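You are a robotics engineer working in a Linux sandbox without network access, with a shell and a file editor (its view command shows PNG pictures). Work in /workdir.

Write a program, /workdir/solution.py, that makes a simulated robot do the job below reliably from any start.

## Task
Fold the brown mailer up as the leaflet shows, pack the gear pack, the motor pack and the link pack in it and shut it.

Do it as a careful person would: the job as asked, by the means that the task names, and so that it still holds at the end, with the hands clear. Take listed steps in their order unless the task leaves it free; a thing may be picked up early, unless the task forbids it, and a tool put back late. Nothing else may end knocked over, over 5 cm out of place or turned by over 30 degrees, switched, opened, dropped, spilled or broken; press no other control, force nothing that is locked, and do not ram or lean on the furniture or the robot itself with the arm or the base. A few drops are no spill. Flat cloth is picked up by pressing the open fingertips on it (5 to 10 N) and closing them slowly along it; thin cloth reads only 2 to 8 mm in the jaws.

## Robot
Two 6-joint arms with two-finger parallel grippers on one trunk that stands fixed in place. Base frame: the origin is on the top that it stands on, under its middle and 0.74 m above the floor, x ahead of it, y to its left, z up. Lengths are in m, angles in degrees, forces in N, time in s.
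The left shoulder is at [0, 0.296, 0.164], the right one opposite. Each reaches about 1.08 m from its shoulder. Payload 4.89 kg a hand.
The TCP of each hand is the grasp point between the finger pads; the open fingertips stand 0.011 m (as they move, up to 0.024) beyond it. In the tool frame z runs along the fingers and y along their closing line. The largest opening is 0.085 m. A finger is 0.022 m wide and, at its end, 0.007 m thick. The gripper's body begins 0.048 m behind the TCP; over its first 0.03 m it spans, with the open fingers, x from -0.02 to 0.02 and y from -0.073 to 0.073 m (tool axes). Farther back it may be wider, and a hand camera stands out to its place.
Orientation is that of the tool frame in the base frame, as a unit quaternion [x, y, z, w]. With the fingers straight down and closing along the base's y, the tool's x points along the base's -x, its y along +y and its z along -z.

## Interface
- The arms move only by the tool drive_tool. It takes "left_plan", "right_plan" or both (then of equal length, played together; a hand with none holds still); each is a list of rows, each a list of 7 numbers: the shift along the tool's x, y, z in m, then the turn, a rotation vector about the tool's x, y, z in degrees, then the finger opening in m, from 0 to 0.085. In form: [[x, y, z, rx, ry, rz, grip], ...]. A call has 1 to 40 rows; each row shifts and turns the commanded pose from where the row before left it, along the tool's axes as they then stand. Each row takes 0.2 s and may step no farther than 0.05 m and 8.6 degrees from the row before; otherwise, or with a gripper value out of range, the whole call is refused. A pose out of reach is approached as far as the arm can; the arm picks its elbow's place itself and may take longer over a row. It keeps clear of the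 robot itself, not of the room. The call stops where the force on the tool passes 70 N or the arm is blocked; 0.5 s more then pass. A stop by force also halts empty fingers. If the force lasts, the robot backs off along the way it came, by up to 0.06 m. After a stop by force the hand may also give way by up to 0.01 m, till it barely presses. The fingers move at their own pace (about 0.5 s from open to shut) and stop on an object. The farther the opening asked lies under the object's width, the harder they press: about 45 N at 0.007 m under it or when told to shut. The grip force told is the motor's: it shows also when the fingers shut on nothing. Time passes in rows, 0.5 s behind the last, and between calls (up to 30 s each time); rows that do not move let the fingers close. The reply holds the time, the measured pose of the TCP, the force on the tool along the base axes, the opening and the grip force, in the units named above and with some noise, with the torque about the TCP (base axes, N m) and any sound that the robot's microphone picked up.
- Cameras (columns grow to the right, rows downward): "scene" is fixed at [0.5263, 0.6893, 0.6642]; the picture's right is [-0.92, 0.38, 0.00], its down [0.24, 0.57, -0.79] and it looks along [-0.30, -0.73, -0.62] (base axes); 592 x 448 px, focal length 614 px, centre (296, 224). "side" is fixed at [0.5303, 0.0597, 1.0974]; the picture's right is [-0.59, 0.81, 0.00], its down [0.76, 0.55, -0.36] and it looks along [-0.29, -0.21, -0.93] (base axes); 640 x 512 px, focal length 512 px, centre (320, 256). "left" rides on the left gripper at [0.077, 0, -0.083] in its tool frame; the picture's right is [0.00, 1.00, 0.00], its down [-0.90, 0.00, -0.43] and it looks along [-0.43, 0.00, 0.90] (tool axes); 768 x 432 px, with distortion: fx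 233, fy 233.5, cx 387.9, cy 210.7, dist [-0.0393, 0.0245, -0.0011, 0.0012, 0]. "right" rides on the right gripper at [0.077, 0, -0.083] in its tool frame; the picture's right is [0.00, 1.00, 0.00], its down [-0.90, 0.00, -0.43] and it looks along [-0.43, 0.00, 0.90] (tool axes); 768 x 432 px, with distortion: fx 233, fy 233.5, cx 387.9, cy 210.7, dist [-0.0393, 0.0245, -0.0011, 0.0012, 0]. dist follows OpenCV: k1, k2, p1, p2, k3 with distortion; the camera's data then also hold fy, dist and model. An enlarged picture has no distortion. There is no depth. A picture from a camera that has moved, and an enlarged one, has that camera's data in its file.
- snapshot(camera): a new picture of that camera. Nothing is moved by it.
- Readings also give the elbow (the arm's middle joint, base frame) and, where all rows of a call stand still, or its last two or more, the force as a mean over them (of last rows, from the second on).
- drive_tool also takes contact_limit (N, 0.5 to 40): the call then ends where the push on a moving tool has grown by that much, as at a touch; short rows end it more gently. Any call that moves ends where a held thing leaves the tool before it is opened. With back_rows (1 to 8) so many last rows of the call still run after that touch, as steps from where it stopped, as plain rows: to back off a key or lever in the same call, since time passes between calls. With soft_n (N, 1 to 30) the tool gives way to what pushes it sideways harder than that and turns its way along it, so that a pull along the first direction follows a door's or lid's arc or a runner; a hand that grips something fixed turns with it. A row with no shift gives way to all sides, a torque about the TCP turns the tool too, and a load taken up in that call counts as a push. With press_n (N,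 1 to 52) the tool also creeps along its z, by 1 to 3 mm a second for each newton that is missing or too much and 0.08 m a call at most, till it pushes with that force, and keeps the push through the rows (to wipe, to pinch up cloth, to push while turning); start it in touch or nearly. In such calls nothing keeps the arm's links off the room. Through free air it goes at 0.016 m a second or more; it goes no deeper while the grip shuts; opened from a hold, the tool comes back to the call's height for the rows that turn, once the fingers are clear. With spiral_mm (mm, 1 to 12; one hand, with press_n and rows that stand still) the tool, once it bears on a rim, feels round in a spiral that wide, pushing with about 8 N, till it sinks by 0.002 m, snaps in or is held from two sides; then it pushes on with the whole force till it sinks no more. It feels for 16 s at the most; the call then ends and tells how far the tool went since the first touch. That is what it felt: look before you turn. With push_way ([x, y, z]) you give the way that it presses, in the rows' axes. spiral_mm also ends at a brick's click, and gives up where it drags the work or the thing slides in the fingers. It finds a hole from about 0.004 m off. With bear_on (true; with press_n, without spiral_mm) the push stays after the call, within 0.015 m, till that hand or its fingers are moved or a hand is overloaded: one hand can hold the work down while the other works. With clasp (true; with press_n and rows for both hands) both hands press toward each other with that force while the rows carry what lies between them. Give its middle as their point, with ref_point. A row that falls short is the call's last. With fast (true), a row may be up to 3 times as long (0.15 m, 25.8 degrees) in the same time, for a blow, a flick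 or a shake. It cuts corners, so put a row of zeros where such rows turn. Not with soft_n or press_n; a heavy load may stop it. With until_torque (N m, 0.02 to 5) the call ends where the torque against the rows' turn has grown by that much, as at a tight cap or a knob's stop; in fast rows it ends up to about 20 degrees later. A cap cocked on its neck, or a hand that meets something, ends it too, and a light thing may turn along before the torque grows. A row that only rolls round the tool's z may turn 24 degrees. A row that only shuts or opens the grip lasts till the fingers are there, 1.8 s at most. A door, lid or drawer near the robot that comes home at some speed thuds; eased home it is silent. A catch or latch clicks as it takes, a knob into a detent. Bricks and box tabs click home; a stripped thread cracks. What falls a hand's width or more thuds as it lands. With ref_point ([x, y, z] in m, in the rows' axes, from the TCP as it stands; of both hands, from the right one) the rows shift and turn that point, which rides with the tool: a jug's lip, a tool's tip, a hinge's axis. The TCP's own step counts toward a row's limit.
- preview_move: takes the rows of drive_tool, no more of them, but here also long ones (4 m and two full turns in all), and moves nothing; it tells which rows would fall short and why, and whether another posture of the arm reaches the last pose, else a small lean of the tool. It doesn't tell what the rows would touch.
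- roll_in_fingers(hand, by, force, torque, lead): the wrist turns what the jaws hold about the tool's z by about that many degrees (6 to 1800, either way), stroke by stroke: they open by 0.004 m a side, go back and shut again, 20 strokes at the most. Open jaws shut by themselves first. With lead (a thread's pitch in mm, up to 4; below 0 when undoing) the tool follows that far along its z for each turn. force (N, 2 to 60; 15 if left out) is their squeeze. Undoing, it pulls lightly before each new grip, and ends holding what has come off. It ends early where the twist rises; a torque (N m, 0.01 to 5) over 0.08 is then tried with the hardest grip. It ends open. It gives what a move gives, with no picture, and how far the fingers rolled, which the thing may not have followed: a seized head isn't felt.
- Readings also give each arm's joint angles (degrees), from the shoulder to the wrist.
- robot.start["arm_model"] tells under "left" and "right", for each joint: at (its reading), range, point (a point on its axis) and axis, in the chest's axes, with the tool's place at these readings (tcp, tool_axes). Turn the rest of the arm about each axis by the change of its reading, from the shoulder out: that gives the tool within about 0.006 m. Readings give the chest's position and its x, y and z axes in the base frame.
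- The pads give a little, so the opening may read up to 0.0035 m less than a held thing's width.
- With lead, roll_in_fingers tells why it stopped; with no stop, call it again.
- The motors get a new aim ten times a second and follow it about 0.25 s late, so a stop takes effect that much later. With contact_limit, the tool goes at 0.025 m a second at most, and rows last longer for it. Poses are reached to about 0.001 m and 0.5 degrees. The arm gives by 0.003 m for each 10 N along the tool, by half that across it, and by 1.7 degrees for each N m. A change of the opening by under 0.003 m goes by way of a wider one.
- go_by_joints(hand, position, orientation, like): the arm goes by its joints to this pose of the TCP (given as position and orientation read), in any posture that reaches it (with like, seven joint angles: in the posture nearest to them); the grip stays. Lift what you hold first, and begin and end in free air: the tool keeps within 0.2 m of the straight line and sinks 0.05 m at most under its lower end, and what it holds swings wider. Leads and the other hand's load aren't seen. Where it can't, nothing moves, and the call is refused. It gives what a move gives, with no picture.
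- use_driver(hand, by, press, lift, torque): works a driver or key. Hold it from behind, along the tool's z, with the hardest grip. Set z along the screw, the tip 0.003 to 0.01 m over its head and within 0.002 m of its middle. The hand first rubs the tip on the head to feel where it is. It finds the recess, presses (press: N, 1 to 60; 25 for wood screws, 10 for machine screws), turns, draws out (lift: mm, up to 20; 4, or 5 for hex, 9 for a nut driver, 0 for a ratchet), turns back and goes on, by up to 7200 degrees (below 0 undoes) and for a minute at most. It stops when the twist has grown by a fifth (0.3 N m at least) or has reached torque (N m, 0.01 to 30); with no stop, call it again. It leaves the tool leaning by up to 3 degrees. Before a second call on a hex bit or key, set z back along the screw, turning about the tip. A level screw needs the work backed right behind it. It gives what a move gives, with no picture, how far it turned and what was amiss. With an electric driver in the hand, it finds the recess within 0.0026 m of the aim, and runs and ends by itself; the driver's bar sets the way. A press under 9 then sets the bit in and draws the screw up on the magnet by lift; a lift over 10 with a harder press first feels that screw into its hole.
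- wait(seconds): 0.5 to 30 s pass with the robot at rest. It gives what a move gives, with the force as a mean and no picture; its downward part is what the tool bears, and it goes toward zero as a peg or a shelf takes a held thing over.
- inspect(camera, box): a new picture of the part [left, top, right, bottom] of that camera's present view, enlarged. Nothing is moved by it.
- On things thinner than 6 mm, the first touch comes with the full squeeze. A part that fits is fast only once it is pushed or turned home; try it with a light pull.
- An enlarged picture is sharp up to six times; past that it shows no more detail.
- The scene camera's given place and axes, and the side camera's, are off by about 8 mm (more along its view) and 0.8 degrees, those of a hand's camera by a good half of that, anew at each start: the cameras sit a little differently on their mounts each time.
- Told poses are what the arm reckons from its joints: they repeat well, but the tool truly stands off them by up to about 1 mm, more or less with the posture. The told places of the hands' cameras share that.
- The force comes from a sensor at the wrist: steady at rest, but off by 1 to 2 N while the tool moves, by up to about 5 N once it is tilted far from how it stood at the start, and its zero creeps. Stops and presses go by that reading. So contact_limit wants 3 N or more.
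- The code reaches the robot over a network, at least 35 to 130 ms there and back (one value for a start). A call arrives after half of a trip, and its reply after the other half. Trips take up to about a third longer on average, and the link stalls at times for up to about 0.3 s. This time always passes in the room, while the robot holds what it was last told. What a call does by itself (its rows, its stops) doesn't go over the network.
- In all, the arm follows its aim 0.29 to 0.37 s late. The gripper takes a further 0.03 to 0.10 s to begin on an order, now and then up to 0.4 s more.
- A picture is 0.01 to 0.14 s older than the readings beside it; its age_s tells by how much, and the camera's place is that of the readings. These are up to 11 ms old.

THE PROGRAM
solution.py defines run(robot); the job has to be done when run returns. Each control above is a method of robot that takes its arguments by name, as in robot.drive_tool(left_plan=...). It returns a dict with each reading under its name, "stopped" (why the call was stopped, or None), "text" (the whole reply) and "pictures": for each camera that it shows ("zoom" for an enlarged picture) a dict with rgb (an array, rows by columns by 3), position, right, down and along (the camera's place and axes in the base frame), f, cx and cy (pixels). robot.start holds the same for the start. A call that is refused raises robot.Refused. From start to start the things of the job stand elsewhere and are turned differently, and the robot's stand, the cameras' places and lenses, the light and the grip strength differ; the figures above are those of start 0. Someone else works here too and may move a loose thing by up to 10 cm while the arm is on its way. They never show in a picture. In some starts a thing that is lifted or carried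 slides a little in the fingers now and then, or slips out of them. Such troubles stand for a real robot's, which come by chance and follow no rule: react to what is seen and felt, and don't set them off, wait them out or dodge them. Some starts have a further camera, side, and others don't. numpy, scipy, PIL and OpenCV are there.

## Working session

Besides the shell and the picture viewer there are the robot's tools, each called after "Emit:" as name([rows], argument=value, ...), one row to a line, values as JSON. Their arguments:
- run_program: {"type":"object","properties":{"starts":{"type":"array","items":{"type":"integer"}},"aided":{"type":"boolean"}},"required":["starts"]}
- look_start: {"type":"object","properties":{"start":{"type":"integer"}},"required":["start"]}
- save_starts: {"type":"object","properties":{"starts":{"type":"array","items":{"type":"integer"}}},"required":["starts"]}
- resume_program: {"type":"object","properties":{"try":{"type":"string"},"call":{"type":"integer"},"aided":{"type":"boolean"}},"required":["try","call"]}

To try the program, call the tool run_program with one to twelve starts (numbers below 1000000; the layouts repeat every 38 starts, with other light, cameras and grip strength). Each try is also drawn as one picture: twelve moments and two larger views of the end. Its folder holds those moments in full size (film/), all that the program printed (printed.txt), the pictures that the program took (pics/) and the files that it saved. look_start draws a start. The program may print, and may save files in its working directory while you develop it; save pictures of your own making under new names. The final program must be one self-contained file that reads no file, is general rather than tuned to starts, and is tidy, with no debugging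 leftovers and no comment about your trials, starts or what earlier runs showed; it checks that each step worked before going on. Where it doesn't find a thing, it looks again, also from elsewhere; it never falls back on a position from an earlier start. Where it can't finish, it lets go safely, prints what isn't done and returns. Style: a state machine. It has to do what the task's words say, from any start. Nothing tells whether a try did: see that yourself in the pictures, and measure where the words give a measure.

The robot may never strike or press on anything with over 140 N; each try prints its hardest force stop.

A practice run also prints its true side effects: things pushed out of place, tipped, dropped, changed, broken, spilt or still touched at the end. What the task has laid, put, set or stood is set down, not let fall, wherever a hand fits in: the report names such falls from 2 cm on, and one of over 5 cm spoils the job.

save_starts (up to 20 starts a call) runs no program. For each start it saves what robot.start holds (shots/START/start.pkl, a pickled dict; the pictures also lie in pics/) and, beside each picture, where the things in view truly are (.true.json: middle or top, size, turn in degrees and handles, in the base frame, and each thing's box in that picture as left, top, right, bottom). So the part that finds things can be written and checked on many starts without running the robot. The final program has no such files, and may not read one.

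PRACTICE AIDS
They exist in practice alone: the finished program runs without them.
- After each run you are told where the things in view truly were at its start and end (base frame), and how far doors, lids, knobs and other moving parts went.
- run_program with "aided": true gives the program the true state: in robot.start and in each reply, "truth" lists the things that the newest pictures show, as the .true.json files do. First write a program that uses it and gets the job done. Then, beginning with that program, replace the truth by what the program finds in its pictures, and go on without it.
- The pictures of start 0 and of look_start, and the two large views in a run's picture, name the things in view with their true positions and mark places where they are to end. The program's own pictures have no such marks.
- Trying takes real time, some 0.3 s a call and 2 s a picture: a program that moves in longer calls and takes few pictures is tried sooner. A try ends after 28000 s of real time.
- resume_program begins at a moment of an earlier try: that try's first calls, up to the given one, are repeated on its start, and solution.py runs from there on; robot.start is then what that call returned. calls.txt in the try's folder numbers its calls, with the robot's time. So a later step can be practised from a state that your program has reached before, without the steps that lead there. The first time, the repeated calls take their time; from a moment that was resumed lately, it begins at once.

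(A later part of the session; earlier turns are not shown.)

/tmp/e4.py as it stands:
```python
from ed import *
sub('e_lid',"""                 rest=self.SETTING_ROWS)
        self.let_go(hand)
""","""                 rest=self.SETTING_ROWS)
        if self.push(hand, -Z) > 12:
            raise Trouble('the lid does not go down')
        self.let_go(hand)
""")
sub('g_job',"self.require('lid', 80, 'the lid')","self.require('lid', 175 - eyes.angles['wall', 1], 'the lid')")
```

```bash
cd /workdir && cat dev/parts/d_fold*
```

```text
# ---------------------------------------------------------------- folding

class Folder:
    """The strokes that fold the mailer."""

    SETTING_ROWS = 22

    # For each angle of an ear: the hand's lean outward and backward, the bearing of its camera, and
    # its tip's height and distance from the crease. A push high up would tip the ear's wall.
    EAR_STROKES = {
        1: ((10, 52, 10, -90, 17, 50), (50, 44, 6, -90, 16, 48), (90, 40, 3, -90, 15, 43),
            (125, 36, -3, -90, 14, 45), (152, 28, -16, -80, 12, 50)),
        -1: ((-45, -11, -11, -115, 22, 50), (0, -3, -15, -90, 17, 50), (45, 10, -11, -45, 16, 50),
             (90, 15, 0, 0, 16, 50), (125, 13, 11, 24, 14, 50), (152, 8, 20, 36, 11, 50))}

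    def __init__(self, rig, eyes):
        self.rig, self.eyes = rig, eyes

    @property
    def box(self):
        return self.eyes.box

    def hand(self, side):
        """The hand that is nearer to this side of the mailer."""
        return HANDS[int(side * self.box.R[1, 0] < 0)]

    def hold_down(self, hand, pose, force=30, over=150):
        self.rig.travel({hand: shifted(pose, 30 * Z)}, over)
        self.rig.move(hand, shifted(pose, 2 * Z))
        self.rig.press(hand, force)
        if self.rig.force(hand)[2] < force / 2 or abs(self.rig.pose(hand).p[2] - pose.p[2]) > 6:
            raise Trouble('the holding hand does not bear on the card')

    def let_go(self, hand, height=150):
        self.rig.take_stock(hand)
        aim = self.rig.aim[hand]
        self.rig.move(hand, self.rig.overhead(hand, aim, max(height, aim.p[2] + 10)), speed=200)

    def at_brink(self, point):
        """Whether a fingertip at this point could take the table's edge for the card's."""
        return -16 < self.box.to_base(point)[0] - self.eyes.edge < 8

    def rub_up(self, hand, rim, inward, camera, radius):
        """Find the rim of a flat panel with the side of a fingertip, rub it up and let it go.

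        The panel is left with enough of a crease for the fingertip to get under it.
        """
        rig, box = self.rig, self.box

        def at(point):
            return box.pose(point, camera, edge=inward)

        rig.move(hand, at(rim - 7 * inward + 5 * Z))
        rig.move(hand, at(rim - 7 * inward + (0.6 if self.at_brink(rim) else -2) * Z), speed=8, contact_limit=4)
        level = box.tip(rig.pose(hand))[2] * Z
        for _ in range(3):
            rig.move(hand, at(rim + 5 * inward + level), speed=8, contact_limit=7)
            touch = box.tip(rig.pose(hand), edge=inward)
            rig.move(hand, at(touch + 2 * inward), speed=10)
            if (box.tip(rig.pose(hand), edge=inward) - touch) @ inward < 0.9 and self.push(hand, inward) > 2.5:
                break
            level = level + 0.2 * Z
        else:
            raise Trouble('the fingertip met no rim')
        arc = [touch + (np.interp(a, (0, 6, 30), (2, 3, 3.4)) + radius * (1 - cos(a))) * inward + radius * sin(a) * Z
               for a in np.linspace(0, 52, 14)]
        rig.move(hand, *map(at, arc), speed=50, flow=True, rest=5)
        held = self.push(hand, inward) > 2.5
        rig.move(hand, at(arc[-1] - 45 * inward), at(rim - 20 * inward + 25 * Z))
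        return held, touch

    def pry(self, hand, rim, inward, camera):
        """Where the rim slipped off early: slide one finger under it and bend the panel farther."""
        def at(ahead, height, flip=1):
            return self.box.pose(rim + ahead * inward + height * Z, flip * camera, 45, -42 * inward[:2], jaw=-inward)

        if self.rig.room(hand, at(-25, 45)) < min(Arm.ROOM, self.rig.room(hand, at(-25, 45, -1))):
            camera = -camera
        self.rig.travel({hand: at(-18, 30)}, 70)
        self.rig.move(hand, at(-12, 6))
        if self.rig.move(hand, at(12, 6), speed=20, contact_limit=9):
            self.rig.move(hand, at(-18, 30))
            raise Trouble('the finger did not get under the rim')
        self.rig.move(hand, at(21, 20), at(28, 35), at(37, 45), speed=60, flow=True, rest=6)
        self.rig.move(hand, at(-25, 45))

    def push(self, hand, way):
        """How hard a hand pushes along a direction of the mailer's frame."""
        return -self.rig.force(hand) @ self.box.R @ way

    def scoop(self, hinge, inward, camera, radius):
        """Poses that bring a leaning fingertip under a raised rim and on to the panel's face."""
        def at(angle, tilt, depth, back=0):
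            rim = hinge - (radius * cos(angle) + 1.5 * sin(angle) + back) * inward + radius * sin(angle) * Z
            return self.box.pose(rim + depth * (sin(tilt) * inward - cos(tilt) * Z), camera, 0,
                                 -tilt * inward[:2], edge=inward)

        return [at(20, 24, 14, 18), at(20, 24, 14), at(35, 35, 17), at(50, 40, 19)]

    def wall_point(self, end, x, angle, radius=58):
        """A point on the outside of the front or back wall when that is folded so far."""
        return vec(x, end * (HALF_WIDTH + radius * cos(angle) + 1.5 * sin(angle)),
                   1.5 + radius * sin(angle) - 1.5 * cos(angle))

    def crease_wall(self, hand, at):
        """Push a wall nearly flat on the floor, give the crease time to set and let it come back."""
        self.rig.move(hand, *map(at, np.linspace(70, 169, 16)), speed=60, flow=True, rest=self.SETTING_ROWS)
        self.rig.move(hand, *map(at, np.linspace(169, 72, 12)), speed=80, flow=True)

    def back_hold(self, side, x):
        """The hold on the flat blank astride the back wall's crease, while the other hand works at `x`."""
        return self.box.pose((x + side * 105, 66, 3), side * X, 85, (side * 6, 0), edge=side * X)

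    def front_place(self):
        """The side whose hand raises the front wall, and where along the wall, so that both arms have room."""
        def room(place):
            side, x = place
            hold = self.back_hold(-side, x)
            work = [self.box.pose((x, y, z), Y) for y, z in ((-146, 0), (-10, 15), (-10, 130))]
            return min(45 - 8 * self.at_brink((x, -HALF_WIDTH - DEPTH, 0)),
                       self.rig.room(self.hand(-side), hold, shifted(hold, 135 * Z)),
                       self.rig.room(self.hand(side), *work))

        return max(((side, side * x) for x in (45, 75, 27) for side in SIGNS), key=room)

    def raise_front(self):
        side, x = self.front_place()
        rig, box, hand = self.rig, self.box, self.hand(side)
        self.hold_down(other(hand), self.back_hold(-side, x), 40)
        self.eyes.confirm(hand)
        hinge = vec(x, -HALF_WIDTH, 0)
        scoop, rim = self.scoop(hinge, Y, Y, DEPTH), hinge - DEPTH * Y
        rig.travel({hand: box.pose(rim + (0, -25, 40), Y)}, 120)
        raised = self.eyes.angles['wall', -1] > 18
        if self.eyes.angles['wall', -1] < 6:
            raised, rim = self.rub_up(hand, rim, Y, Y, DEPTH)
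        if not raised:
            self.pry(hand, rim, Y, side * X)
            rig.travel({hand: scoop[0]}, 70)
        rig.move(hand, *scoop, speed=60)
        self.crease_wall(hand, lambda angle: box.pose(self.wall_point(-1, x, angle, 55), Y, 0,
                                                      (0, np.interp(angle, (70, 150), (-38, -4))), edge=Y))
        self.let_go(hand)
        self.let_go(other(hand))

    def pinch(self, hand, what):
        self.rig.move(hand, regrip(self.rig.aim[hand], 0), rest=2)
        if not 0.8 < self.rig.pose(hand).grip < 6:
            raise Trouble(f'the fingers did not close on {what}')

    def route(self):
        """The frames by which the mailer gets to where it is folded: lid outward, over the table's edge."""
        ahead = min(325, self.eyes.edge - 55)
        # Nearer to the robot, the right arm runs out of room first.
        goal, pivot = Frame(ahead, (325 - ahead) / 2, -90), vec(0, 57, 0)
        start, end, turn = self.box.to_base(pivot), goal.to_base(pivot), (goal.yaw - self.box.yaw + 60) % 360 - 60
        course = [(start + (end - start) * share, self.box.yaw) for share in np.linspace(0, 1, 8)]
        course += [(end, self.box.yaw + turn * share) for share in np.linspace(0, 1, 31)[1:]]
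        return [Frame(*(centre - rot(Z, yaw) @ pivot)[:2], yaw) for centre, yaw in course]

    def slide(self):
        """Take the mailer by its front wall and slide it along its route. The right hand keeps hold."""
        def at(box, grip=0):
            return box.pose((78 - 28 * (self.eyes.angles['ear', 1, -1] > 30), -HALF_WIDTH, 48), X, grip, (8, 0))

        route = self.route()
        self.rig.make_way('right')
        self.rig.travel({'right': shifted(at(self.box, 36), 45 * Z)}, 130)
        self.rig.move('right', at(self.box, 36))
        self.pinch('right', 'the front wall')
        self.rig.move('right', *map(at, route), speed=120, flow=True)
        self.eyes.box = route[-1]

    def out_of_place(self):
        goal = self.route()[-1]
        return (np.linalg.norm(self.box.origin - goal.origin) > 20 or abs(wrap(self.box.yaw - goal.yaw)) > 8
                or self.eyes.edge - self.box.origin[0] < 49)

    def release(self, hand, grip=30, height=150):
        self.rig.take_stock(hand)
        self.rig.move(hand, self.rig.aim[hand]._replace(grip=grip))
        self.let_go(hand, height)

    def hold_front(self, side):
        """Hold the floor down just behind the front wall, clear of the back wall's sweep."""
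        self.hold_down(self.hand(side), self.box.pose((side * 48, -39, 3), -Y, 60), 35)

    def raise_back(self, side):
        rig, box, hand = self.rig, self.box, self.hand(side)

        def under(y, z, tilt=60, x=35, swing=0):
            return box.pose((side * x, y, z), (side * cos(swing), -sin(swing), 0), 0,
                            tilt * vec(side * sin(swing), cos(swing)), edge=-Y)

        def at(angle):
            return under(*self.wall_point(1, 0, angle)[1:], np.interp(angle, (70, 150), (78, 42)))

        rig.travel({hand: under(305, 40, 66, 118, 55)}, 130)
        rig.move(hand, under(305, -80, 66, 118, 55), under(280, -80, 66, 62, 55), speed=200)
        rig.move(hand, under(268, 0, 72, 60, 55), under(250, 60, 82, 58, 50), under(222, 102, 88, 52, 35),
                 under(200, 88, 88, 45, 15), under(160, 60, 86, 38, 5), under(122, 42, 80), at(70), flow=True)
        self.crease_wall(hand, at)
        rig.move(hand, under(200, 55, 78, 60), under(230, 60, 78, 250), speed=200)
        rig.move(hand, box.pose((side * 280, 150, 90), side * X, 0, (0, 35)),
                 box.pose((side * 250, 0, 110), vec(side, -1, 0)), speed=300, turn=100, fast=True, flow=True)

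    def hold_floor(self, side):
        """Hold the floor down between the walls, out of the way of work on the other side."""
        self.hold_down(self.hand(side), self.box.pose((side * 66, 0, 3), side * X, 30, (side * 5, 0), edge=side * X))

    def ear_pose(self, side, end, angle):
        angles, *columns = np.transpose(self.EAR_STROKES[end])
        out, back, camera, height, radius = (np.interp(angle, angles, column) for column in columns)
        ear = vec(side * cos(angle), -end * sin(angle), 0)
        pose = self.box.pose(vec(side * 105, end * HALF_WIDTH, height) + radius * ear,
                             (side * cos(camera), sin(camera), 0), 0, (side * out, back))
        face = self.box.R @ (side * sin(angle), end * cos(angle), 0)
        return shifted(pose, face * (1.5 + np.abs(face @ pose.R) @ (11, 7, 0)))

    def fold_ear(self, side, end, goal=152):
        rig, box, hand = self.rig, self.box, self.hand(side)
        start = -30 if end > 0 else -62
        stroke = [self.ear_pose(side, end, angle) for angle in np.linspace(start, goal, 24)]
        if end > 0:
            entry = [shifted(stroke[0], box.R @ (side * x, 38, z)) for x, z in ((50, 10), (0, 0))]
        else:
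            entry = [shifted(stroke[0], z * Z) for z in (55, 0)]
        rig.travel({hand: entry[0]}, 110)
        rig.move(hand, entry[1], speed=150)
        rig.move(hand, *stroke, speed=70, flow=True, rest=self.SETTING_ROWS)
        rig.move(hand, *stroke[:10:-1], shifted(stroke[11], box.R @ (side * 15, -15 * (end > 0), 70)), flow=True)

    @staticmethod
    def strip_point(side, outer, fold, reach):
        """A point on the inner wall, `reach` from its crease, at these angles of the strip."""
        run = [(DEPTH, outer), (6.7, outer + fold / 4), (reach, outer + fold), (1.5, outer + fold - 90)]
        return vec(side * (HALF_LENGTH + sum(length * cos(a) for length, a in run)), 0,
                   1.5 + sum(length * sin(a) for length, a in run))

    def crease_inner(self, side):
        """Bend the inner wall up a little. The outer is pinned, or the strip would buckle."""
        rig, box, hand, inward = self.rig, self.box, self.hand(side), -side * X
        edge = vec(side * 259, 10, 0)
        rig.travel({hand: box.pose(edge - 15 * inward + 40 * Z, -inward)}, 110)
        self.hold_down(other(hand), box.pose((side * 150, 0, 3), inward, 60, (-side * 11, 0), edge=inward), 35, 110)
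        held, rim = self.rub_up(hand, edge, inward, -inward, 73)
        if not held:
            self.pry(hand, rim, inward, -Y)
            rig.travel({hand: box.pose(edge - 25 * inward + 25 * Z, -inward)}, 70)

    def raise_side(self, side):
        """Bring the outer wall upright by a push low on the inner one, and let it come half way back."""
        rig, box, hand, inward = self.rig, self.box, self.hand(side), -side * X

        def at(outer, fold, reach, tilt):
            return box.pose(self.strip_point(side, outer, fold, reach), -inward, 0, (side * tilt, 0), edge=inward)

        rig.move(hand, *self.scoop(vec(side * 186, 0, 0), inward, -inward, 73), at(0, 72, 50, 40), at(0, 74, 37, 38),
                 speed=60)
        rig.move(hand, *[at(a, 72, 37, 38 - a / 3.5) for a in np.linspace(8, 86, 9)], speed=70, flow=True, rest=10)
        rig.move(hand, at(75, 62, 37, 14), at(58, 46, 37, 18), at(40, 28, 37, 22), at(30, 20, 37, 24), flow=True)

    def roll_side(self, side):
        """One finger wipes the inner wall over while the other backs the outer; then they close."""
        rig, box, hand, inward = self.rig, self.box, self.hand(side), -side * X

        def pushing(outer, fold, reach, tilt, grip):
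            point = self.strip_point(side, outer, fold, reach) + 7 * vec(side * cos(tilt), 0, -sin(tilt))
            point += (0, 22, 7 * sin(max(outer + fold + tilt - 180, 0)))
            return box.pose(point, -Y, grip, (side * tilt, 0), jaw=inward)

        def backing(outer, radius, tilt, grip):
            skin = 2 + (self.eyes.angles['outer', -side] == LATCHED)
            out, up = radius * cos(outer) + skin * sin(outer), radius * sin(outer) - skin * cos(outer)
            return box.pose((side * (HALF_LENGTH + out), 22, up), -Y, grip, (side * tilt, 0), jaw=-inward)

        rig.travel({hand: box.pose((side * 240, 22, 66), side * X, 0, (side * 24, 0))}, 170)
        rig.move(hand, pushing(32, 22, 42, 36, 52), turn=110, fast=True)
        rig.move(hand, pushing(45, 34, 41, 40, 52), pushing(58, 52, 41, 42, 52), pushing(68, 72, 41, 42, 52),
                 backing(74, 52, 40, 52), backing(82, 52, 32, 52), backing(90, 52, 24, 52), speed=70, flow=True)
        rig.move(hand, backing(90, 44, 14, 48), backing(90, 33, 0, 40), backing(90, 24, 0, 34), backing(90, 16, 0, 28),
                 speed=40)
        rig.move(hand, *[backing(90, 16, 0, grip) for grip in (23, 18, 13)], box.pose((side * 105, 22, 16), -Y, 3), rest=2)
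        if rig.pose(hand).grip > 18:
            raise Trouble('the inner wall does not come down')
        rig.move(hand, box.pose((side * 104, 22, 16), -Y, 14), rest=1)
        rig.move(hand, box.pose((side * 104, 22, 35), -Y, 14, (0, -18)),
                 box.pose((side * 104, 22, 38), -Y, 14, (0, -35)), flow=True)

    def seat_side(self, side):
        """Keep the rolled wall between the fingers and press its tabs home with the edge of the palm."""
        rig, hand = self.rig, self.hand(side)
        rig.move(hand, rig.aim[hand]._replace(grip=3), rest=2)
        rig.take_stock(hand)
        astride = shifted(rig.aim[hand], self.box.R @ (0.8 * side, 0, 0))
        for grip in (9, 8, 9.5, 7):
            rig.move(hand, astride._replace(grip=grip), shifted(astride, -9 * Z)._replace(grip=grip), speed=30)
            for force, squeeze in ((25, 0), (50, 0), (50, 1.5), (50, 5)):
                rig.aim[hand] = rig.aim[hand]._replace(grip=grip - squeeze)
                rig.press(hand, force)
                if rig.clicks and force > 25:
                    return
            rig.move(hand, astride._replace(grip=13), astride, speed=30)
        raise Trouble('the tabs did not click home')

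    def hold_ears(self, side):
        """Press on the two ears of a side and draw them together: that sets front and back upright."""
        rig, hand = self.rig, self.hand(side)

        def at(y, height, grip):
            return self.box.pose((side * 107, y, height), side * X, grip)

        rig.travel({hand: at(5, 100, 85)}, 150)
        rig.move(hand, at(5, 80, 85))
        rig.move(hand, *[at(5 - 0.7 * k, 71 - 0.7 * k, 85 - 4 * k) for k in range(7)], speed=15)
        rig.press(hand, 18)

    def hold_ridge(self, side):
        self.hold_down(self.hand(side), self.box.pose((side * 105, 0, 76), side * X, 60), 16)

    def leave_side(self, side):
        hand = self.hand(side)
        self.rig.take_stock(hand)
        aim = self.rig.aim[hand]
        self.rig.move(hand, shifted(aim, 6 * Z)._replace(grip=15), shifted(aim, 12 * Z)._replace(grip=26), speed=20)
        self.let_go(hand, 170)
```

```bash
cd /workdir && cat dev/parts/e_lid* dev/parts/f_packs*
```

```text
# ---------------------------------------------------------------- the lid

class Closer(Folder):
    """The strokes that shut the mailer. Here the lid's angle is 0 upright and 90 level."""

    @property
    def hinge(self):
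        wall = self.eyes.angles['wall', 1]
        return vec(0, HALF_WIDTH + DEPTH * cos(wall), CARD / 2 + DEPTH * sin(wall))

    @property
    def lid(self):
        return self.eyes.angles['wall', 1] + self.eyes.angles['lid'] - 90

    def raise_lid(self, side):
        """Take the lid by a wing and stand it upright."""
        rig, box, hand = self.rig, self.box, self.hand(side)

        def at(angle, grip, back=0):
            pose = box.pose(self.hinge + (side * 128, 0, 78), Z, grip, (side * 55, 0))
            return box.swung(shifted(pose, -back * pose.R[:, 2]), self.hinge, angle)

        rig.travel({hand: at(self.lid, 70, 75)}, 190)
        rig.move(hand, at(self.lid, 70))
        self.pinch(hand, 'the wing')
        rig.move(hand, *[at(angle, 0) for angle in np.linspace(self.lid, 22, 9)], flow=True, rest=10)
        rig.move(hand, at(10, 0), at(0, 0), at(0, 40), at(0, 40, 70))

    def on_tuck(self, side, lean, lid, tuck, reach, grip):
        """The pose with the fingers astride the tuck flap, their tips `reach` from its crease."""
        crease = self.hinge + LID_LENGTH * Z
        pose = self.box.pose(crease + (side * 15, 0, reach), side * X, grip, (side * lean, 0))
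        return self.box.swung(self.box.swung(pose, crease, tuck), self.hinge, lid)

    def hold_lid(self, side, lean=0, reach=10):
        """Reach down over the tuck flap, pinch it and hold the lid upright by it."""
        rig, hand, at = self.rig, self.hand(side), partial(self.on_tuck, side, lean)
        rig.travel({hand: at(self.lid, 0, 92, 85)}, 320)
        rig.move(hand, at(self.lid, 0, 42, 85))
        rig.move(hand, at(self.lid, 0, 38, 14), at(self.lid, 0, reach, 14), at(0, 0, reach, 14), speed=60)
        self.pinch(hand, 'the tuck flap')

    def fold_wing(self, side):
        rig, box, hand = self.rig, self.box, self.hand(side)

        def at(angle, radius=50):
            point = self.hinge + (side * (97 + radius * cos(angle)), -radius * sin(angle), 82)
            pose = box.pose(point, -Y, 0, (side * 42, np.interp(angle, (0, 160), (18, -22))))
            face = box.R @ (side * sin(angle), cos(angle), 0)
            return shifted(pose, face * (1.5 + np.abs(face @ pose.R) @ (11, 7, 0)))

        rig.travel({hand: at(-25, 100)}, 190)
        rig.move(hand, at(-25))
        rig.move(hand, *map(at, np.linspace(-20, 160, 20)), speed=70, flow=True, rest=self.SETTING_ROWS)
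        rig.move(hand, *map(at, np.linspace(155, 70, 8)), at(55, 100), flow=True)

    def back_stop(self, side):
        """Set a fingertip behind the back wall, so that the mailer cannot dodge the other hand."""
        rig, hand = self.rig, self.hand(side)

        def at(x, y, z):
            return self.box.pose((side * x, y, z), side * X, 0, (0, 75), edge=-Y)

        rig.move(hand, self.box.pose((side * 230, 120, 150), vec(side, -1, 0), 0, (side * 20, 35)), at(170, 110, 70),
                 speed=250, turn=90, fast=True, flow=True)
        rig.move(hand, at(0, 95, 60), speed=200)
        rig.move(hand, at(0, self.hinge[1] + 2, 60), speed=30)

    def leave_back(self, side):
        """Bring a hand that lies nearly level out from behind the mailer."""
        rig, box, hand = self.rig, self.box, self.hand(side)
        rig.take_stock(hand)
        x, y, z = box.tip(rig.aim[hand])
        clear = shifted(rig.aim[hand], box.R @ (0, max(40, 130 - y + 70 * (self.lid < -20)), 0))
        rig.move(hand, clear, shifted(clear, box.R @ (side * 250 - x, 0, 0)), speed=200)
        rig.move(hand, box.pose((side * 280, 150, 110), side * X, 0, (0, 35)), speed=300, turn=100, fast=True)

    def fold_tuck(self, side):
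        """Turn the tuck flap down. It keeps enough spring to hold the lid shut."""
        rig, hand, at = self.rig, self.hand(side), partial(self.on_tuck, side, 20)
        self.hold_lid(side, 20, 36)
        rig.move(hand, *[at(-0.36 * tuck, tuck, 36, 0) for tuck in np.linspace(8, 116, 12)], flow=True, rest=8)
        rig.move(hand, *[at(72 - tuck, tuck, 36, 0) for tuck in np.linspace(108, 64, 7)], flow=True)
        rig.move(hand, at(8, 64, 36, 30), at(8, 64, 85, 30))

    def shut(self, side):
        """One finger pushes the lid down while the other steers the tuck flap in behind the front wall."""
        rig, box, hand = self.rig, self.box, self.hand(side)

        def on_lid(lid, reach=92):
            return self.hinge + rot(X, lid) @ (0, 1.5, reach)

        def pushing(lid, tilt, grip, reach=92):
            return box.pose(on_lid(lid, reach), side * X, grip, (0, tilt), jaw=Y)

        def astride(lid, tuck, reach):
            span = self.hinge + rot(X, lid) @ (LID_LENGTH * Z + rot(X, tuck) @ (0, 1.5, reach)) - on_lid(lid)
            return pushing(lid, bearing(-span[1], span[2]), np.linalg.norm(span))

        rig.travel({hand: pushing(-22, 42, 74)}, 290)
        rig.move(hand, pushing(-5, 42, 74), astride(16, 64, 42), astride(26, 76, 42), astride(35, 90, 40),
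                 astride(42, 105, 38), astride(50, 116, 34), astride(60, 119, 30), astride(68, 114, 26),
                 astride(74, 104, 20), speed=35, flow=True)
        rig.move(hand, *[pushing(lid, 0, 44, 98) for lid in (78, 82, 86, 90.5)], speed=30, flow=True,
                 rest=self.SETTING_ROWS)
        if self.push(hand, -Z) > 12:
            raise Trouble('the lid does not go down')
        self.let_go(hand)


# ---------------------------------------------------------------- the packs

class Grasp(namedtuple('Grasp', 'hand camera lean width')):
    """A hold on a pack, with `camera` and `lean` in the pack's frame. With no width it is a touch on its top."""

    @property
    def tilt(self):
        return np.linalg.norm(self.lean)

    def pose(self, place):
        return place.pose((0, 0, (2 if self.width else 16) + 11 * sin(self.tilt)), self.camera, self.width, self.lean[:2])

    def hover(self, place):
        pose = self.pose(place)
        return shifted(pose, 35 * Z - 60 * pose.R[:, 2])._replace(grip=85)

    def fingers(self, place):
        """The points on the table that the open fingers reach out to."""
        return place.to_base([along * self.camera + finger * (self.width / 2 + 20) * np.cross(Z, self.camera)
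                              for along in (-14, 14) for finger in SIGNS])

    def body(self, place):
        """Points round the hand and its camera."""
        pose = self.pose(place)
        return np.vstack([*gripper_shape(pose), pose.p + pose.R @ (100, 0, -96)])

    def key(self, name):
        return name, self.hand, *self.lean, *self.camera

    @property
    def fits_in(self):
        """Whether the hand can go into the mailer with this hold."""
        return self.tilt <= 20 and self.camera[0] != 0


class Clearance:
    """How far points on the table are from the nearest of some solids."""

    def __init__(self, solids):
        free = np.ones((600, 600), np.uint8)
        for solid in solids:
            cv2.fillConvexPoly(free, cv2.convexHull(self.cells(solid)), 0)
        self.gap = 3 * cv2.distanceTransform(free, cv2.DIST_L2, 5).clip(0, 600)

    @staticmethod
    def cells(points):
        return np.clip(points[:, :2] / 3 + 300.5, 0, 599).astype(np.int32)

    def __call__(self, points):
        return self.gap[tuple(self.cells(points).T[::-1])].min()


class Packer:
    """Picks packs up and sets them down, on the table or in the mailer."""

    CARRY_HEIGHT = 135
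    # Where the packs lie along the mailer: side by side, clear of the lid's wings.
    BERTHS = {'gear': 52, 'link': -56, 'motor': -3.5}

    def __init__(self, rig, eyes):
        self.rig, self.eyes = rig, eyes
        self.held, self.failed = None, set()
        self.resting = {hand: arm.links(arm.inverse(rest_pose(hand))) for hand, arm in rig.arms.items()}

    def reaches(self, grasp, place):
        arm, hover, joints = self.rig.arms[grasp.hand], grasp.hover(place), None
        for pose in (grasp.pose(place), hover, shifted(hover, max(self.CARRY_HEIGHT - hover.p[2], 0) * Z)):
            joints = arm.inverse(pose, joints)
            if arm.room(joints, min(pose.grip + 20, 85)) < arm.ROOM:
                return False
            links = arm.links(joints)
            if links[8][0][2] < 40 or min(segment_gap(a, b) for a in links[2:]
                                          for b in self.resting[other(grasp.hand)]) < arm.ROOM + 12:
                return False
        return True

    def neighbours(self, name):
        return [place.to_base(block(PACKS[pack])) for pack, place in self.eyes.packs.items() if place and pack != name]

    def panels(self, height):
        """The panels of the mailer that stand higher than this."""
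        return [self.eyes.box.to_base(panel) for panel in mailer_shape(self.eyes.angles) if panel[:, 2].max() > height]

    def grasps(self, name, place):
        """The holds that reach a pack, the more upright ones and those of the nearer hand first."""
        length, width, _ = PACKS[name]
        holds = [Grasp(hand, sign * camera, sign * tilt * camera, across) for camera, across in ((X, width), (Y, length))
                 for hand, sign, tilt in product(HANDS, SIGNS, range(-60, 61, 10)) if across < 75]
        holds.sort(key=lambda hold: abs(hold.lean @ hold.camera + 2) + 45 * (hold.width > width)
                   + 25 * (FLANK[hold.hand] * place.origin[1] < 0))
        free = Clearance(self.neighbours(name))
        return self.feasible(name, place, [hold for hold in holds if free(hold.fingers(place)) > 0])

    def feasible(self, name, place, holds):
        free = Clearance(self.panels(25))
        return (hold for hold in holds
                if hold.key(name) not in self.failed and free(hold.body(place)) > 0 and self.reaches(hold, place))

    def on_table(self, points):
        return np.all(np.abs(points[:, :2]) < (min(self.eyes.edge, 460) - 15, 480))

    def parking(self, name, solids):
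        """A hold on a pack, and a place for it on the table that is clear of the solids; or None."""
        place, free, corners = self.eyes.packs[name], Clearance(solids + self.neighbours(name)), block(PACKS[name])
        spots = [Frame(x, y, yaw) for x, y, _ in grid((150, 430), (-450, 451), 25) for yaw in range(0, 360, 45)]
        spots = [spot for spot in spots if free(spot.to_base(corners)) > 24 and self.on_table(spot.to_base(corners))]
        spots.sort(key=lambda spot: np.linalg.norm(spot.origin - place.origin) / 3
                   - min(self.from_feet(spot), 330) - min(free(spot.to_base(corners)), 50))
        for grasp in self.grasps(name, place):
            near = [spot for spot in spots if FLANK[grasp.hand] * spot.origin[1] > 0]
            far = [spot for spot in spots if FLANK[grasp.hand] * spot.origin[1] < 0]
            for spot in [spot for spot in near[:60] + far[:60] if free(grasp.fingers(spot)) > 6]:
                if self.reaches(grasp, spot):
                    return grasp, spot
        return None

    def from_feet(self, place):
        return min(np.linalg.norm((place.origin - arm.points[0])[:2]) for arm in self.rig.arms.values())

    def dragging(self, name):
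        """For a pack that no hold reaches: a touch on it, and a place out in the open to draw it to."""
        place, free, corners = self.eyes.packs[name], Clearance(self.neighbours(name) + self.panels(0)), block(PACKS[name])
        ways = [rot(Z, angle) @ X for angle in range(0, 360, 30)]
        touches = [Grasp(hand, rot(Z, angle) @ way, tilt * way, 0)
                   for tilt, angle, way, hand in product((20, 35, 50), (90, -90, 180), ways, HANDS)]
        touches = list(self.feasible(name, place, touches))
        spots = [Frame(*(place.origin + 90 * way)[:2], place.yaw) for way in ways
                 if min(free(place.to_base(corners) + length * way) for length in (30, 60, 90)) > 6]
        for spot in sorted(spots, key=lambda spot: -self.from_feet(spot) - spot.origin[0] / 3)[:4]:
            for touch in touches:
                if self.on_table(spot.to_base(corners / 2)) and self.reaches(touch, spot):
                    return touch, spot
        self.failed.clear()
        raise Trouble(f'there is no way to move the {name} pack')

    def approach(self, name, grasp):
        """Look at a pack from close by; False if it no longer lies where it was."""
        rig, eyes, before = self.rig, self.eyes, self.eyes.packs[name]
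        rig.make_way(grasp.hand)
        self.failed.add(grasp.key(name))
        rig.travel({grasp.hand: grasp.hover(before)}, self.CARRY_HEIGHT)
        place = eyes.packs[name] = find_pack(eyes.look(grasp.hand), name, eyes.table())
        return bool(place) and np.linalg.norm(place.origin - before.origin) < 12 and abs(self.align(name, before)) < 10

    def align(self, name, before):
        """Give a pack's frame the heading that is nearer to an earlier one; how far it has turned since."""
        place = self.eyes.packs[name]
        turn = wrap(place.yaw - before.yaw, 180)
        self.eyes.packs[name] = Frame(*place.origin[:2], before.yaw + turn)
        return turn

    def pick(self, name, grasp):
        rig, hand, place = self.rig, grasp.hand, self.eyes.packs[name]
        pose = grasp.pose(place)._replace(grip=min(grasp.width + 20, 85))
        self.eyes.packs[name] = None
        rig.move(hand, blend(pose, grasp.hover(place), 0.3)._replace(grip=pose.grip), speed=150)
        blocked = rig.move(hand, pose, speed=25, contact_limit=8)
        if not blocked:
            rig.move(hand, pose._replace(grip=grasp.width - 7), rest=1)
        if blocked or abs(rig.pose(hand).grip - grasp.width + 1) > 3.5:
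            rig.move(hand, rig.aim[hand]._replace(grip=pose.grip), grasp.hover(place)._replace(grip=pose.grip))
            raise Trouble(f'the fingers did not close on the {name} pack')
        self.held = grasp, place
        self.failed.clear()
        rig.loaded.add(hand)
        rig.move(hand, shifted(rig.aim[hand], 12 * Z), grasp.hover(place)._replace(grip=rig.aim[hand].grip))

    def draw(self, hand, pose, stroke):
        """Feel down toward a pose for a pack's top, and draw the pack along with the fingertips."""
        if self.rig.move(hand, shifted(pose, -8 * Z), speed=10, contact_limit=4):
            self.rig.press(hand, 8, stroke)

    def drag(self, name, touch, spot):
        rig, hand, pose = self.rig, touch.hand, touch.pose(self.eyes.packs[name])
        rig.move(hand, shifted(pose, 10 * Z), rest=1)
        self.draw(hand, pose, touch.pose(spot).p - pose.p)
        rig.move(hand, shifted(rig.aim[hand], 15 * Z), touch.hover(spot))

    def stray(self):
        """A point on a pack that lies where a wing or the tuck flap comes down, and the way off that wall."""
        for cells, (way, limit) in product(self.eyes.contents.values(), ((X, 91), (-X, 91), (Y, 56))):
            over = cells[cells @ way < -limit]
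            if len(over) > 3:
                return cells[np.linalg.norm(cells - over[len(over) // 2], axis=1) < 55].mean(axis=0), way
        return None

    def nudge(self, hand, point, way):
        x, y = np.clip(point[:2], (-75, -42), (75, 42))
        pose = self.eyes.box.pose((x, y, point[2]), -Y, 0, (np.copysign(12, x) - 0.36 * x, 0))
        self.rig.travel({hand: shifted(pose, 65 * Z)}, self.CARRY_HEIGHT)
        self.draw(hand, pose, self.eyes.box.R @ way * 18)
        self.rig.move(hand, shifted(self.rig.aim[hand], 90 * Z))

    def set_down(self, pose, clear, leeway=18):
        """Lower the pack till it touches or reaches the pose, and open the fingers by `clear` on each side."""
        rig, grasp = self.rig, self.held[0]
        hand, pose = grasp.hand, pose._replace(grip=rig.aim[grasp.hand].grip)
        rig.move(hand, shifted(pose, (leeway + 8) * Z), speed=70)
        if rig.pose(hand).grip < grasp.width - 4.5:
            raise Trouble('the pack has slipped out of the fingers')
        rig.move(hand, pose, speed=15, contact_limit=4)
        if rig.pose(hand).p[2] > pose.p[2] + leeway:
            raise Trouble('something is in the way of the pack')
        rig.loaded.clear()
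        self.held = None
        rig.move(hand, shifted(rig.aim[hand], 0.5 * Z)._replace(grip=min(grasp.width + 2 * clear, 85)), rest=1)

    def put(self, spot):
        rig, grasp = self.rig, self.held[0]
        hand, hover = grasp.hand, grasp.hover(spot)
        rig.travel({hand: hover._replace(grip=rig.aim[hand].grip)}, self.CARRY_HEIGHT)
        self.set_down(shifted(grasp.pose(spot), -2 * Z), 7)
        rig.move(hand, shifted(rig.aim[hand], 12 * Z), hover._replace(grip=rig.aim[hand].grip))

    def berth(self, name):
        """Where along the mailer a pack goes, and whether on top of others: only if no place is free."""
        length, width, _ = PACKS[name]
        taken = np.vstack(list(self.eyes.contents.values()))
        places = [self.BERTHS[name] + shift for shift in sorted(range(-120, 121, 2), key=abs)]
        places = [x for x in places if abs(x) + width / 2 < 85]
        under = np.array([np.all(np.abs(taken[:, :2] - (x, 5)) < (width / 2 + 1, length / 2), axis=1).sum()
                          for x in places])
        return (places[np.argmax(under < 5)], False) if under.min() < 5 else (places[np.argmax(under)], True)

    def stow(self, x, on_top):
        """Lay the pack across the mailer.

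        Near a side wall the hand leans inward to clear that. In the middle there is no room for
        the fingers between the packs, so they stop just over the neighbours.
        """
        rig, box, grasp = self.rig, self.eyes.box, self.held[0]
        hand, side = grasp.hand, np.sign(x) * (abs(x) > 30)
        berth = Frame(*box.to_base((x, 5, 0))[:2], box.yaw - 90 * grasp.camera[0])
        pose = shifted(grasp.pose(berth), (CARD - 2 if side else CARD + 15) * Z)
        pose = box.swung(pose, (x - side * grasp.width / 2, 0, CARD), -14 * side, Y)
        rig.travel({hand: shifted(pose, 95 * Z)._replace(grip=rig.aim[hand].grip)}, self.CARRY_HEIGHT)
        self.set_down(pose, 4, 38 if on_top else 18)
        rig.move(hand, shifted(rig.aim[hand], 110 * Z))
```

```bash
cd /workdir && cat dev/parts/g_job* dev/parts/z_run*; cat dev/aid.py dev/e4.py dev/ov dev/g dev/ed.py
```

```text
# ---------------------------------------------------------------- the job

class State(Enum):
    SURVEY = 'finding the mailer and the packs'
    FRONT_WALL = 'raising the front wall'
    BACK_WALL = 'raising the back wall'
    RIGHT_EARS = 'folding the right ears in'
    LEFT_EARS = 'folding the left ears in'
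    LEFT_OUTER = 'raising the left side wall'
    RIGHT_OUTER = 'raising the right side wall'
    RIGHT_INNER = 'rolling the right inner wall over'
    LEFT_INNER = 'rolling the left inner wall over'
    GEAR = 'packing the gear pack'
    LINK = 'packing the link pack'
    MOTOR = 'packing the motor pack'
    LID = 'raising the lid'
    RIGHT_WING = 'folding the right wing in'
    LEFT_WING = 'folding the left wing in'
    SHUT = 'tucking the lid in'
    DONE = 'done'


def walls_bent(end):
    return [Bend(('wall', end), 86 - 4 * end, 75 - 5 * end), *[Bend('lid', -42)] * (end > 0),
            *[Bend(('ear', side, end), -40) for side in SIGNS]]


def ears_bent(side):
    return [Bend(('ear', side, end), 85, 50) for end in SIGNS]


def strip_raised(side):
    return [Bend(('outer', side), 45, 20), Bend(('ridge', side), 7), Bend(('inner', side), 22)]


def strip_rolled(side):
    return [Bend(('outer', side), LATCHED, LATCHED), Bend(('ridge', side), LATCHED), Bend(('inner', side), LATCHED)]


class Job:
    """Each state does one step and checks it. Success leads to the next state, trouble to another try."""

    TRIES = 4

    def __init__(self, robot):
        self.rig = Rig(robot)
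        self.eyes = Eyes(self.rig)
        self.folder = Closer(self.rig, self.eyes)
        self.packer = Packer(self.rig, self.eyes)
        self.fillings, self.tuck_creased = {}, False
        # For each state: its step, the creases as that should leave them, and the next state.
        self.states = {
            State.SURVEY: (self.eyes.survey, [], State.FRONT_WALL),
            State.FRONT_WALL: (self.front_wall, walls_bent(-1), State.BACK_WALL),
            State.BACK_WALL: (self.back_wall, walls_bent(1), State.RIGHT_EARS),
            State.RIGHT_EARS: (partial(self.ears, 1), ears_bent(1), State.LEFT_EARS),
            State.LEFT_EARS: (partial(self.ears, -1), ears_bent(-1), State.LEFT_OUTER),
            State.LEFT_OUTER: (partial(self.outer_wall, -1), strip_raised(-1), State.RIGHT_OUTER),
            State.RIGHT_OUTER: (partial(self.outer_wall, 1), strip_raised(1), State.RIGHT_INNER),
            State.RIGHT_INNER: (partial(self.inner_wall, 1), strip_rolled(1), State.LEFT_INNER),
            State.LEFT_INNER: (partial(self.inner_wall, -1), strip_rolled(-1), State.GEAR),
            State.GEAR: (partial(self.pack, 'gear'), [], State.LINK),
            State.LINK: (partial(self.pack, 'link'), [], State.MOTOR),
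            State.MOTOR: (partial(self.pack, 'motor'), [], State.LID),
            State.LID: (self.lid, [Bend('lid', 5, -18)], State.RIGHT_WING),
            State.RIGHT_WING: (partial(self.wing, 1), [Bend(('wing', 1), 92, 65)], State.LEFT_WING),
            State.LEFT_WING: (partial(self.wing, -1), [Bend(('wing', -1), 92, 65)], State.SHUT),
            State.SHUT: (self.shut, [Bend('lid', 90, 83), Bend('tuck', 90, 75)], State.DONE)}

    def run(self, state=State.SURVEY):
        failures = 0
        while state is not State.DONE:
            step, bends, following = self.states[state]
            try:
                if not failures or not bends or self.flaw(bends):
                    self.fetch_back()
                    step()
                    flaw = bends and self.flaw(bends)
                    if flaw:
                        raise Trouble(flaw)
                state, failures, self.rig.clicks = following, 0, 0
            except Trouble as trouble:
                print(f'Trouble with {state.value}: {trouble}')
                failures += 1
                self.withdraw()
                if failures == self.TRIES:
                    left = list(State)[list(State).index(state):-1]
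                    print('Not done:', ', '.join(state.value for state in left))
                    return
        print('The mailer is folded, packed and shut.')

    def flaw(self, bends):
        """Look at the mailer, and tell which crease is not bent far enough, if any."""
        if bends[0].least == LATCHED and not self.rig.clicks:
            self.eyes.watch(*[bend._replace(expected=LATCHED / 2) for bend in bends])
            return 'the tabs have not clicked home'
        self.eyes.watch(*bends)
        for crease, _, least in bends:
            if self.eyes.angles[crease] < least:
                return f'a crease stands at only {self.eyes.angles[crease]:.0f} degrees'
        return None

    def fetch_back(self):
        """Slide the open mailer back to where the arms have room, should it have crept away."""
        if self.eyes.angles['wall', 1] > 60 and self.eyes.angles['lid'] < -20 and self.folder.out_of_place():
            self.folder.slide()
            self.folder.release('right')
            self.eyes.watch()

    def withdraw(self):
        """Set down what is held, let go of the mailer and lift both hands clear."""
        rig, folder, packer = self.rig, self.folder, self.packer
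        if packer.held:
            grasp, place = packer.held
            if rig.pose(grasp.hand).grip > grasp.width - 4.5:
                with suppress(Trouble):
                    packer.put(place)
            packer.held = None
            rig.loaded.clear()
        for hand in sorted(HANDS, key=lambda hand: rig.force(hand)[2]):
            pose = rig.pose(hand)
            with suppress(Trouble):
                if pose.R[0, 2] < -0.8 and self.eyes.box.tip(pose)[1] > 0 and pose.p[2] < 130:
                    folder.leave_back(-FLANK[hand])
                folder.release(hand, min(pose.grip + 14, 85), 220)

    def clear_way(self):
        """Park the packs that the mailer or the hands would run into."""
        eyes, packer, route = self.eyes, self.packer, self.folder.route()
        swept = [frame.to_base(panel) for frame in route for panel in mailer_shape({('wall', -1): 90})]
        swept += [eyes.box.to_base(panel) for panel in mailer_shape({})] + [route[-1].to_base(block((630, 120, 0)))]
        free = Clearance(swept)
        for name, size in PACKS.items():
            for _ in range(self.TRIES):
                if not eyes.packs[name]:
                    eyes.search(name)
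                if free(eyes.packs[name].to_base(block(size))) > 10:
                    break
                self.park(name, swept)
            else:
                raise Trouble(f'the {name} pack is still in the way')

    def park(self, name, solids):
        """Move a pack to a place where it is easy to take, clear of the solids."""
        eyes, packer = self.eyes, self.packer
        grasp, spot = packer.parking(name, solids) or packer.dragging(name)
        if not packer.approach(name, grasp):
            return
        if grasp.width:
            packer.pick(name, grasp)
            packer.put(spot)
        else:
            packer.drag(name, grasp, spot)
        eyes.packs[name] = find_pack(eyes.look(grasp.hand), name, eyes.table())

    def front_wall(self):
        self.clear_way()
        self.eyes.watch()
        self.folder.raise_front()

    def back_wall(self):
        folder = self.folder
        folder.slide()
        self.eyes.watch(hands=['left'])
        folder.hold_front(-1)
        folder.release('right')
        folder.raise_back(1)
        folder.let_go('left')

    def ears(self, side):
        folder = self.folder
        folder.hold_floor(-side)
        for end in (-1, 1):
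            if self.eyes.angles['ear', side, end] < 50:
                folder.fold_ear(side, end)
        folder.let_go(folder.hand(-side))

    def outer_wall(self, side):
        folder, holder = self.folder, self.folder.hand(-side)
        folder.crease_inner(side)
        folder.let_go(holder, 110)
        folder.hold_floor(-side)
        folder.raise_side(side)
        folder.let_go(holder)

    def inner_wall(self, side):
        folder = self.folder
        if self.eyes.angles['outer', -side] == LATCHED:
            folder.hold_ridge(-side)
        else:
            folder.hold_ears(-side)
        folder.roll_side(side)
        folder.let_go(folder.hand(-side), 170)
        folder.seat_side(side)
        folder.leave_side(side)

    def pack(self, name):
        eyes, packer = self.eyes, self.packer
        if name in self.fillings:
            eyes.watch()
        if name in self.fillings or not eyes.contents:
            eyes.look_in('right')
        before = self.fillings.setdefault(name, eyes.filling(name))
        for _ in range(2 * self.TRIES):
            if eyes.filling(name) > before + 0.25:
                self.tidy()
                return
            if not eyes.packs[name]:
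                eyes.search(name)
            grasp = next((grasp for grasp in packer.grasps(name, eyes.packs[name]) if grasp.fits_in), None)
            if not grasp:
                self.park(name, [eyes.box.to_base(block((400, 340, 0)))])
            elif packer.approach(name, grasp):
                packer.pick(name, grasp)
                packer.stow(*packer.berth(name))
                eyes.look_in(grasp.hand)
        raise Trouble(f'the {name} pack is not in the mailer')

    def tidy(self):
        """Draw the packs off the walls, should one have slid against them."""
        eyes, folder = self.eyes, self.folder
        for _, (point, way) in zip(range(self.TRIES), iter(self.packer.stray, None)):
            side = 1 if point[0] > 0 else -1
            eyes.watch()
            folder.hold_ridge(-side)
            self.packer.nudge(folder.hand(side), point, way)
            folder.let_go(folder.hand(-side))
            eyes.look_in(folder.hand(side))

    def lid(self):
        self.eyes.watch()
        self.folder.raise_lid(1)

    def wing(self, side):
        folder = self.folder
        folder.hold_lid(-side)
        folder.fold_wing(side)
        folder.release(folder.hand(-side), 40, 320)

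    def shut(self):
        folder = self.folder
        folder.back_stop(-1)
        if not self.tuck_creased:
            folder.fold_tuck(1)
            self.tuck_creased = True
        folder.shut(1)
        folder.leave_back(-1)


def run(robot):
    Job(robot).run()
np.set_printoptions(precision=1,suppress=True,linewidth=220)
class Spy:
    """dev wrapper: keeps truth, logs every call"""
    def __init__(s,robot,log=True):
        s.r=robot; s.start=robot.start; s.Refused=robot.Refused; s.T={}; s.log=log; s.n=0; s.shown={}; s.note(robot.start); s.after=None
    def note(s,r):
        for t in r.get('truth') or []: s.T[t['name'].replace('brown mailer ','')]=t
        return r
    def frame(s,n='brown mailer'):
        m=s.T[n]; return Frame(m['centre'][0]*1000,m['centre'][1]*1000,m['yaw'])
    def state(s):
        out=[]
        for n,t in s.T.items():
            if 'now' in t:
                if abs(t['now']-s.shown.get(n,0))>0.7: s.shown[n]=t['now']; out.append(''.join(w[0] for w in n.split()).upper()+f"={t['now']:.0f}")
            elif 'tilt' in t and n.endswith(('mailer','pack')):
                k=(*[round(c*1000) for c in t['centre']],round(t['yaw']),t['tilt'])
                if k!=s.shown.get(n): s.shown[n]=k; out.append(n[:5]+str(k).replace(' ',''))
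        return ' '.join(out)
    def drive_tool(s,**k):
        r=s.note(s.r.drive_tool(**k)); s.n+=1
        if s.log:
            import sys
            f=sys._getframe(1)
            while f.f_code.co_name in('_send','drive','move','travel','press'): f=f.f_back
            B=s.frame() if 'brown mailer' in s.T else Frame(0,0,0); txt=''
            for h in HANDS:
                if h+'_plan' in k:
                    P=Pose(np.array(r[h+'_position'])*1000,Rotation.from_quat(r[h+'_orientation']).as_matrix(),r[h+'_width']*1000)
                    txt+=f" {h[0].upper()}({','.join('%.1f'%v for v in B.tip(P))}) F({','.join('%.0f'%v for v in np.array(r[h+'_ft_force'])@B.R)}) w{P.grip:.0f}"
            st=r['stopped'] or ''; st='TOUCH' if 'as much as' in st else st[:90]
            snd=' '.join(l for l in r['text'].split('\n') if re.search('click|thud|sound|hear|crack',l))[-100:]
            print(f"{s.n} {r['t']:.0f}s {f.f_code.co_name}{txt} {st} {snd} | {s.state()}")
        if s.after: s.after()
        return r
    def __getattr__(s,n):
        def f(**k):
            s.n+=1; return s.note(getattr(s.r,n)(**k))
        return f
def quiet(): print(' '*2600)
import pickle,base64,zlib
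def tname(k):
    if k in('lid','tuck'): return {'lid':'lid','tuck':'tuck flap'}[k]
    if k[0]=='wall': return ('back' if k[1]>0 else 'front')+' wall'
    return ('right ' if k[1]>0 else 'left ')+{'outer':'outer wall','ridge':'wall top','inner':'inner wall','wing':'lid wing','ear':('back' if k[-1]>0 else 'front')+' ear'}[k[0]]
def fr(f): return f and (float(f.origin[0]),float(f.origin[1]),float(f.yaw))
def eyes_state(e): return dict(cams={n:([float(x) for x in c.white],[float(x) for x in c.mount]) for n,c in e.cameras.items()},box=fr(e.box),edge=float(e.edge),angles={k:float(v) for k,v in e.angles.items()},packs={k:fr(v) for k,v in e.packs.items()})
def set_eyes(e,d):
    for n,(w,m) in d['cams'].items(): e.cameras[n].white=np.array(w); e.cameras[n].mount=np.array(m)
    e.box=d['box'] and Frame(*d['box']); e.edge=d['edge']; e.angles=dict(d['angles']); e.packs={k:v and Frame(*v) for k,v in d['packs'].items()}
class Halt(BaseException): pass
def dev_run(robot,memo=None,until=None,on_state=None,spy=None,save=True,prep=None):
    spy=spy or Spy(robot); job=Job(spy); e=job.eyes; LOG={'states':[],'looks':[],'watch':[]}
    def dump():
        if save: pickle.dump(LOG,open('log.pkl','wb'))
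    look,watch=e.look,e.watch
    def look2(*names):
        v=look(*names)
        for n in names: LOG['looks'].append((n,tuple(job.rig.pose(n)) if n in HANDS else None,{k:{a:b for a,b in t.items() if a in('centre','yaw','tilt','now')} for k,t in spy.T.items()},eyes_state(e)))
        return v
    def watch2(*cr,**k):
        LOG['watch'].append((len(LOG['looks']),eyes_state(e),[tuple(c) for c in cr],k))
        try: watch(*cr,**k)
        finally:
            out=f'   SEE ({e.box.origin[0]:.0f},{e.box.origin[1]:.0f},{e.box.yaw:.1f}) q={getattr(OutlineFit,"last",0):.2f}'
            if 'brown mailer' in spy.T: B=spy.frame(); d=B.to_local(e.box.origin); out+=f' err({d[0]:.1f},{d[1]:.1f},{wrap(e.box.yaw-B.yaw):.1f})'
            for n,a in e.angles.items():
                if n!='floor':
                    t=spy.T.get(tname(n),{}).get('now')
                    if (abs(a-t)>3 if t is not None else abs(a-LOG['watch'][-1][1]['angles'][n])>4) or n in [c[0] for c in cr]: out+=' '+''.join(w[0] for w in tname(n).split()).upper()+f'={a:.0f}'+(f'/{t:.0f}' if t is not None else '')
            print(out)
    e.look,e.watch=look2,watch2
    if not hasattr(OutlineFit,'last'):
        init=OutlineFit.__init__; OutlineFit.last=0
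        def init2(s,*a,**k): init(s,*a,**k); OutlineFit.last=s.share
        OutlineFit.__init__=init2
    for st,(step,bn,nxt) in list(job.states.items()):
        def step2(st=st,step=step):
            m=dict(state=st.name,call=spy.n+(memo['call'] if memo else 0),eyes=eyes_state(e),grips={h:float(job.rig.aim[h].grip) for h in HANDS}); LOG['states'].append(m); dump()
            print('==',st.name,m['call'])
            if on_state: on_state(m)
            if st.name==until: raise Halt
            return step()
        job.states[st]=step2,bn,nxt
    if prep: prep(job,spy)
    try:
        if memo:
            set_eyes(e,memo['eyes'])
            for h in HANDS: job.rig.aim[h]=job.rig.aim[h]._replace(grip=memo['grips'][h])
            e.views=e.look(*HANDS); job.run(State[memo['state']])
        else: job.run()
    except Halt: pass
    finally: dump()
    spy.shown={}; print('END',spy.state())
    return job
def run(robot):
    try: dev_run(robot)
    finally: quiet()
#!/bin/bash
# dev/ov RUN: troubles and END line of each start
cd /workdir; for r in runs/$1_*; do echo "## $r"; sed 's/ *$//' $r/printed.txt | awk '$1~/^[0-9]+$/{n=$1} /Trouble|Error|Not done|mailer is folded/{print n": "substr($0,1,150)}'; grep END $r/printed.txt | grep -oE ' (L|TF|FW|BW)=[-0-9]+' | tr -d '\n'; echo; done
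#!/bin/bash
# dev/g run from to : lines of calls from..to
sed 's/ *$//' /workdir/runs/$1/printed.txt | awk -v a=$2 -v b=$3 '$1~/^[0-9]+$/{n=$1} n>=a&&n<=b' | sed 's/  */ /g' | cut -c1-${W:-170} | grep -v '^ *$'
def sub(f,*pairs):
    f='/workdir/dev/parts/'+f+'.py' if '/' not in f else f; s=open(f).read()
    for a,b in zip(pairs[::2],pairs[1::2]):
        assert s.count(a)==1,(s.count(a),a); s=s.replace(a,b)
    open(f,'w').write(s)
def between(f,a,b,new):
    f='/workdir/dev/parts/'+f+'.py'; s=open(f).read(); assert s.count(a)==1,(s.count(a),a); i=s.index(a); j=s.index(b,i+len(a)) if b else len(s)
    open(f,'w').write(s[:i]+new+s[j:])
```

```bash
cd /workdir && grep -rn "residual\|\.matched\|\.matches" dev/*.py | head; awk 'length>120{print FILENAME": "FNR": "length}' dev/parts/*.py
```

```text
dev/parts/c_sight.py: 89: 122
dev/parts/c_sight.py: 267: 121
dev/parts/c_sight.py: 277: 121
dev/parts/c_sight.py: 299: 122
dev/parts/d_fold.py: 283: 123
dev/parts/f_packs.py: 11: 122
dev/parts/f_packs.py: 87: 121
dev/parts/f_packs.py: 122: 123
```

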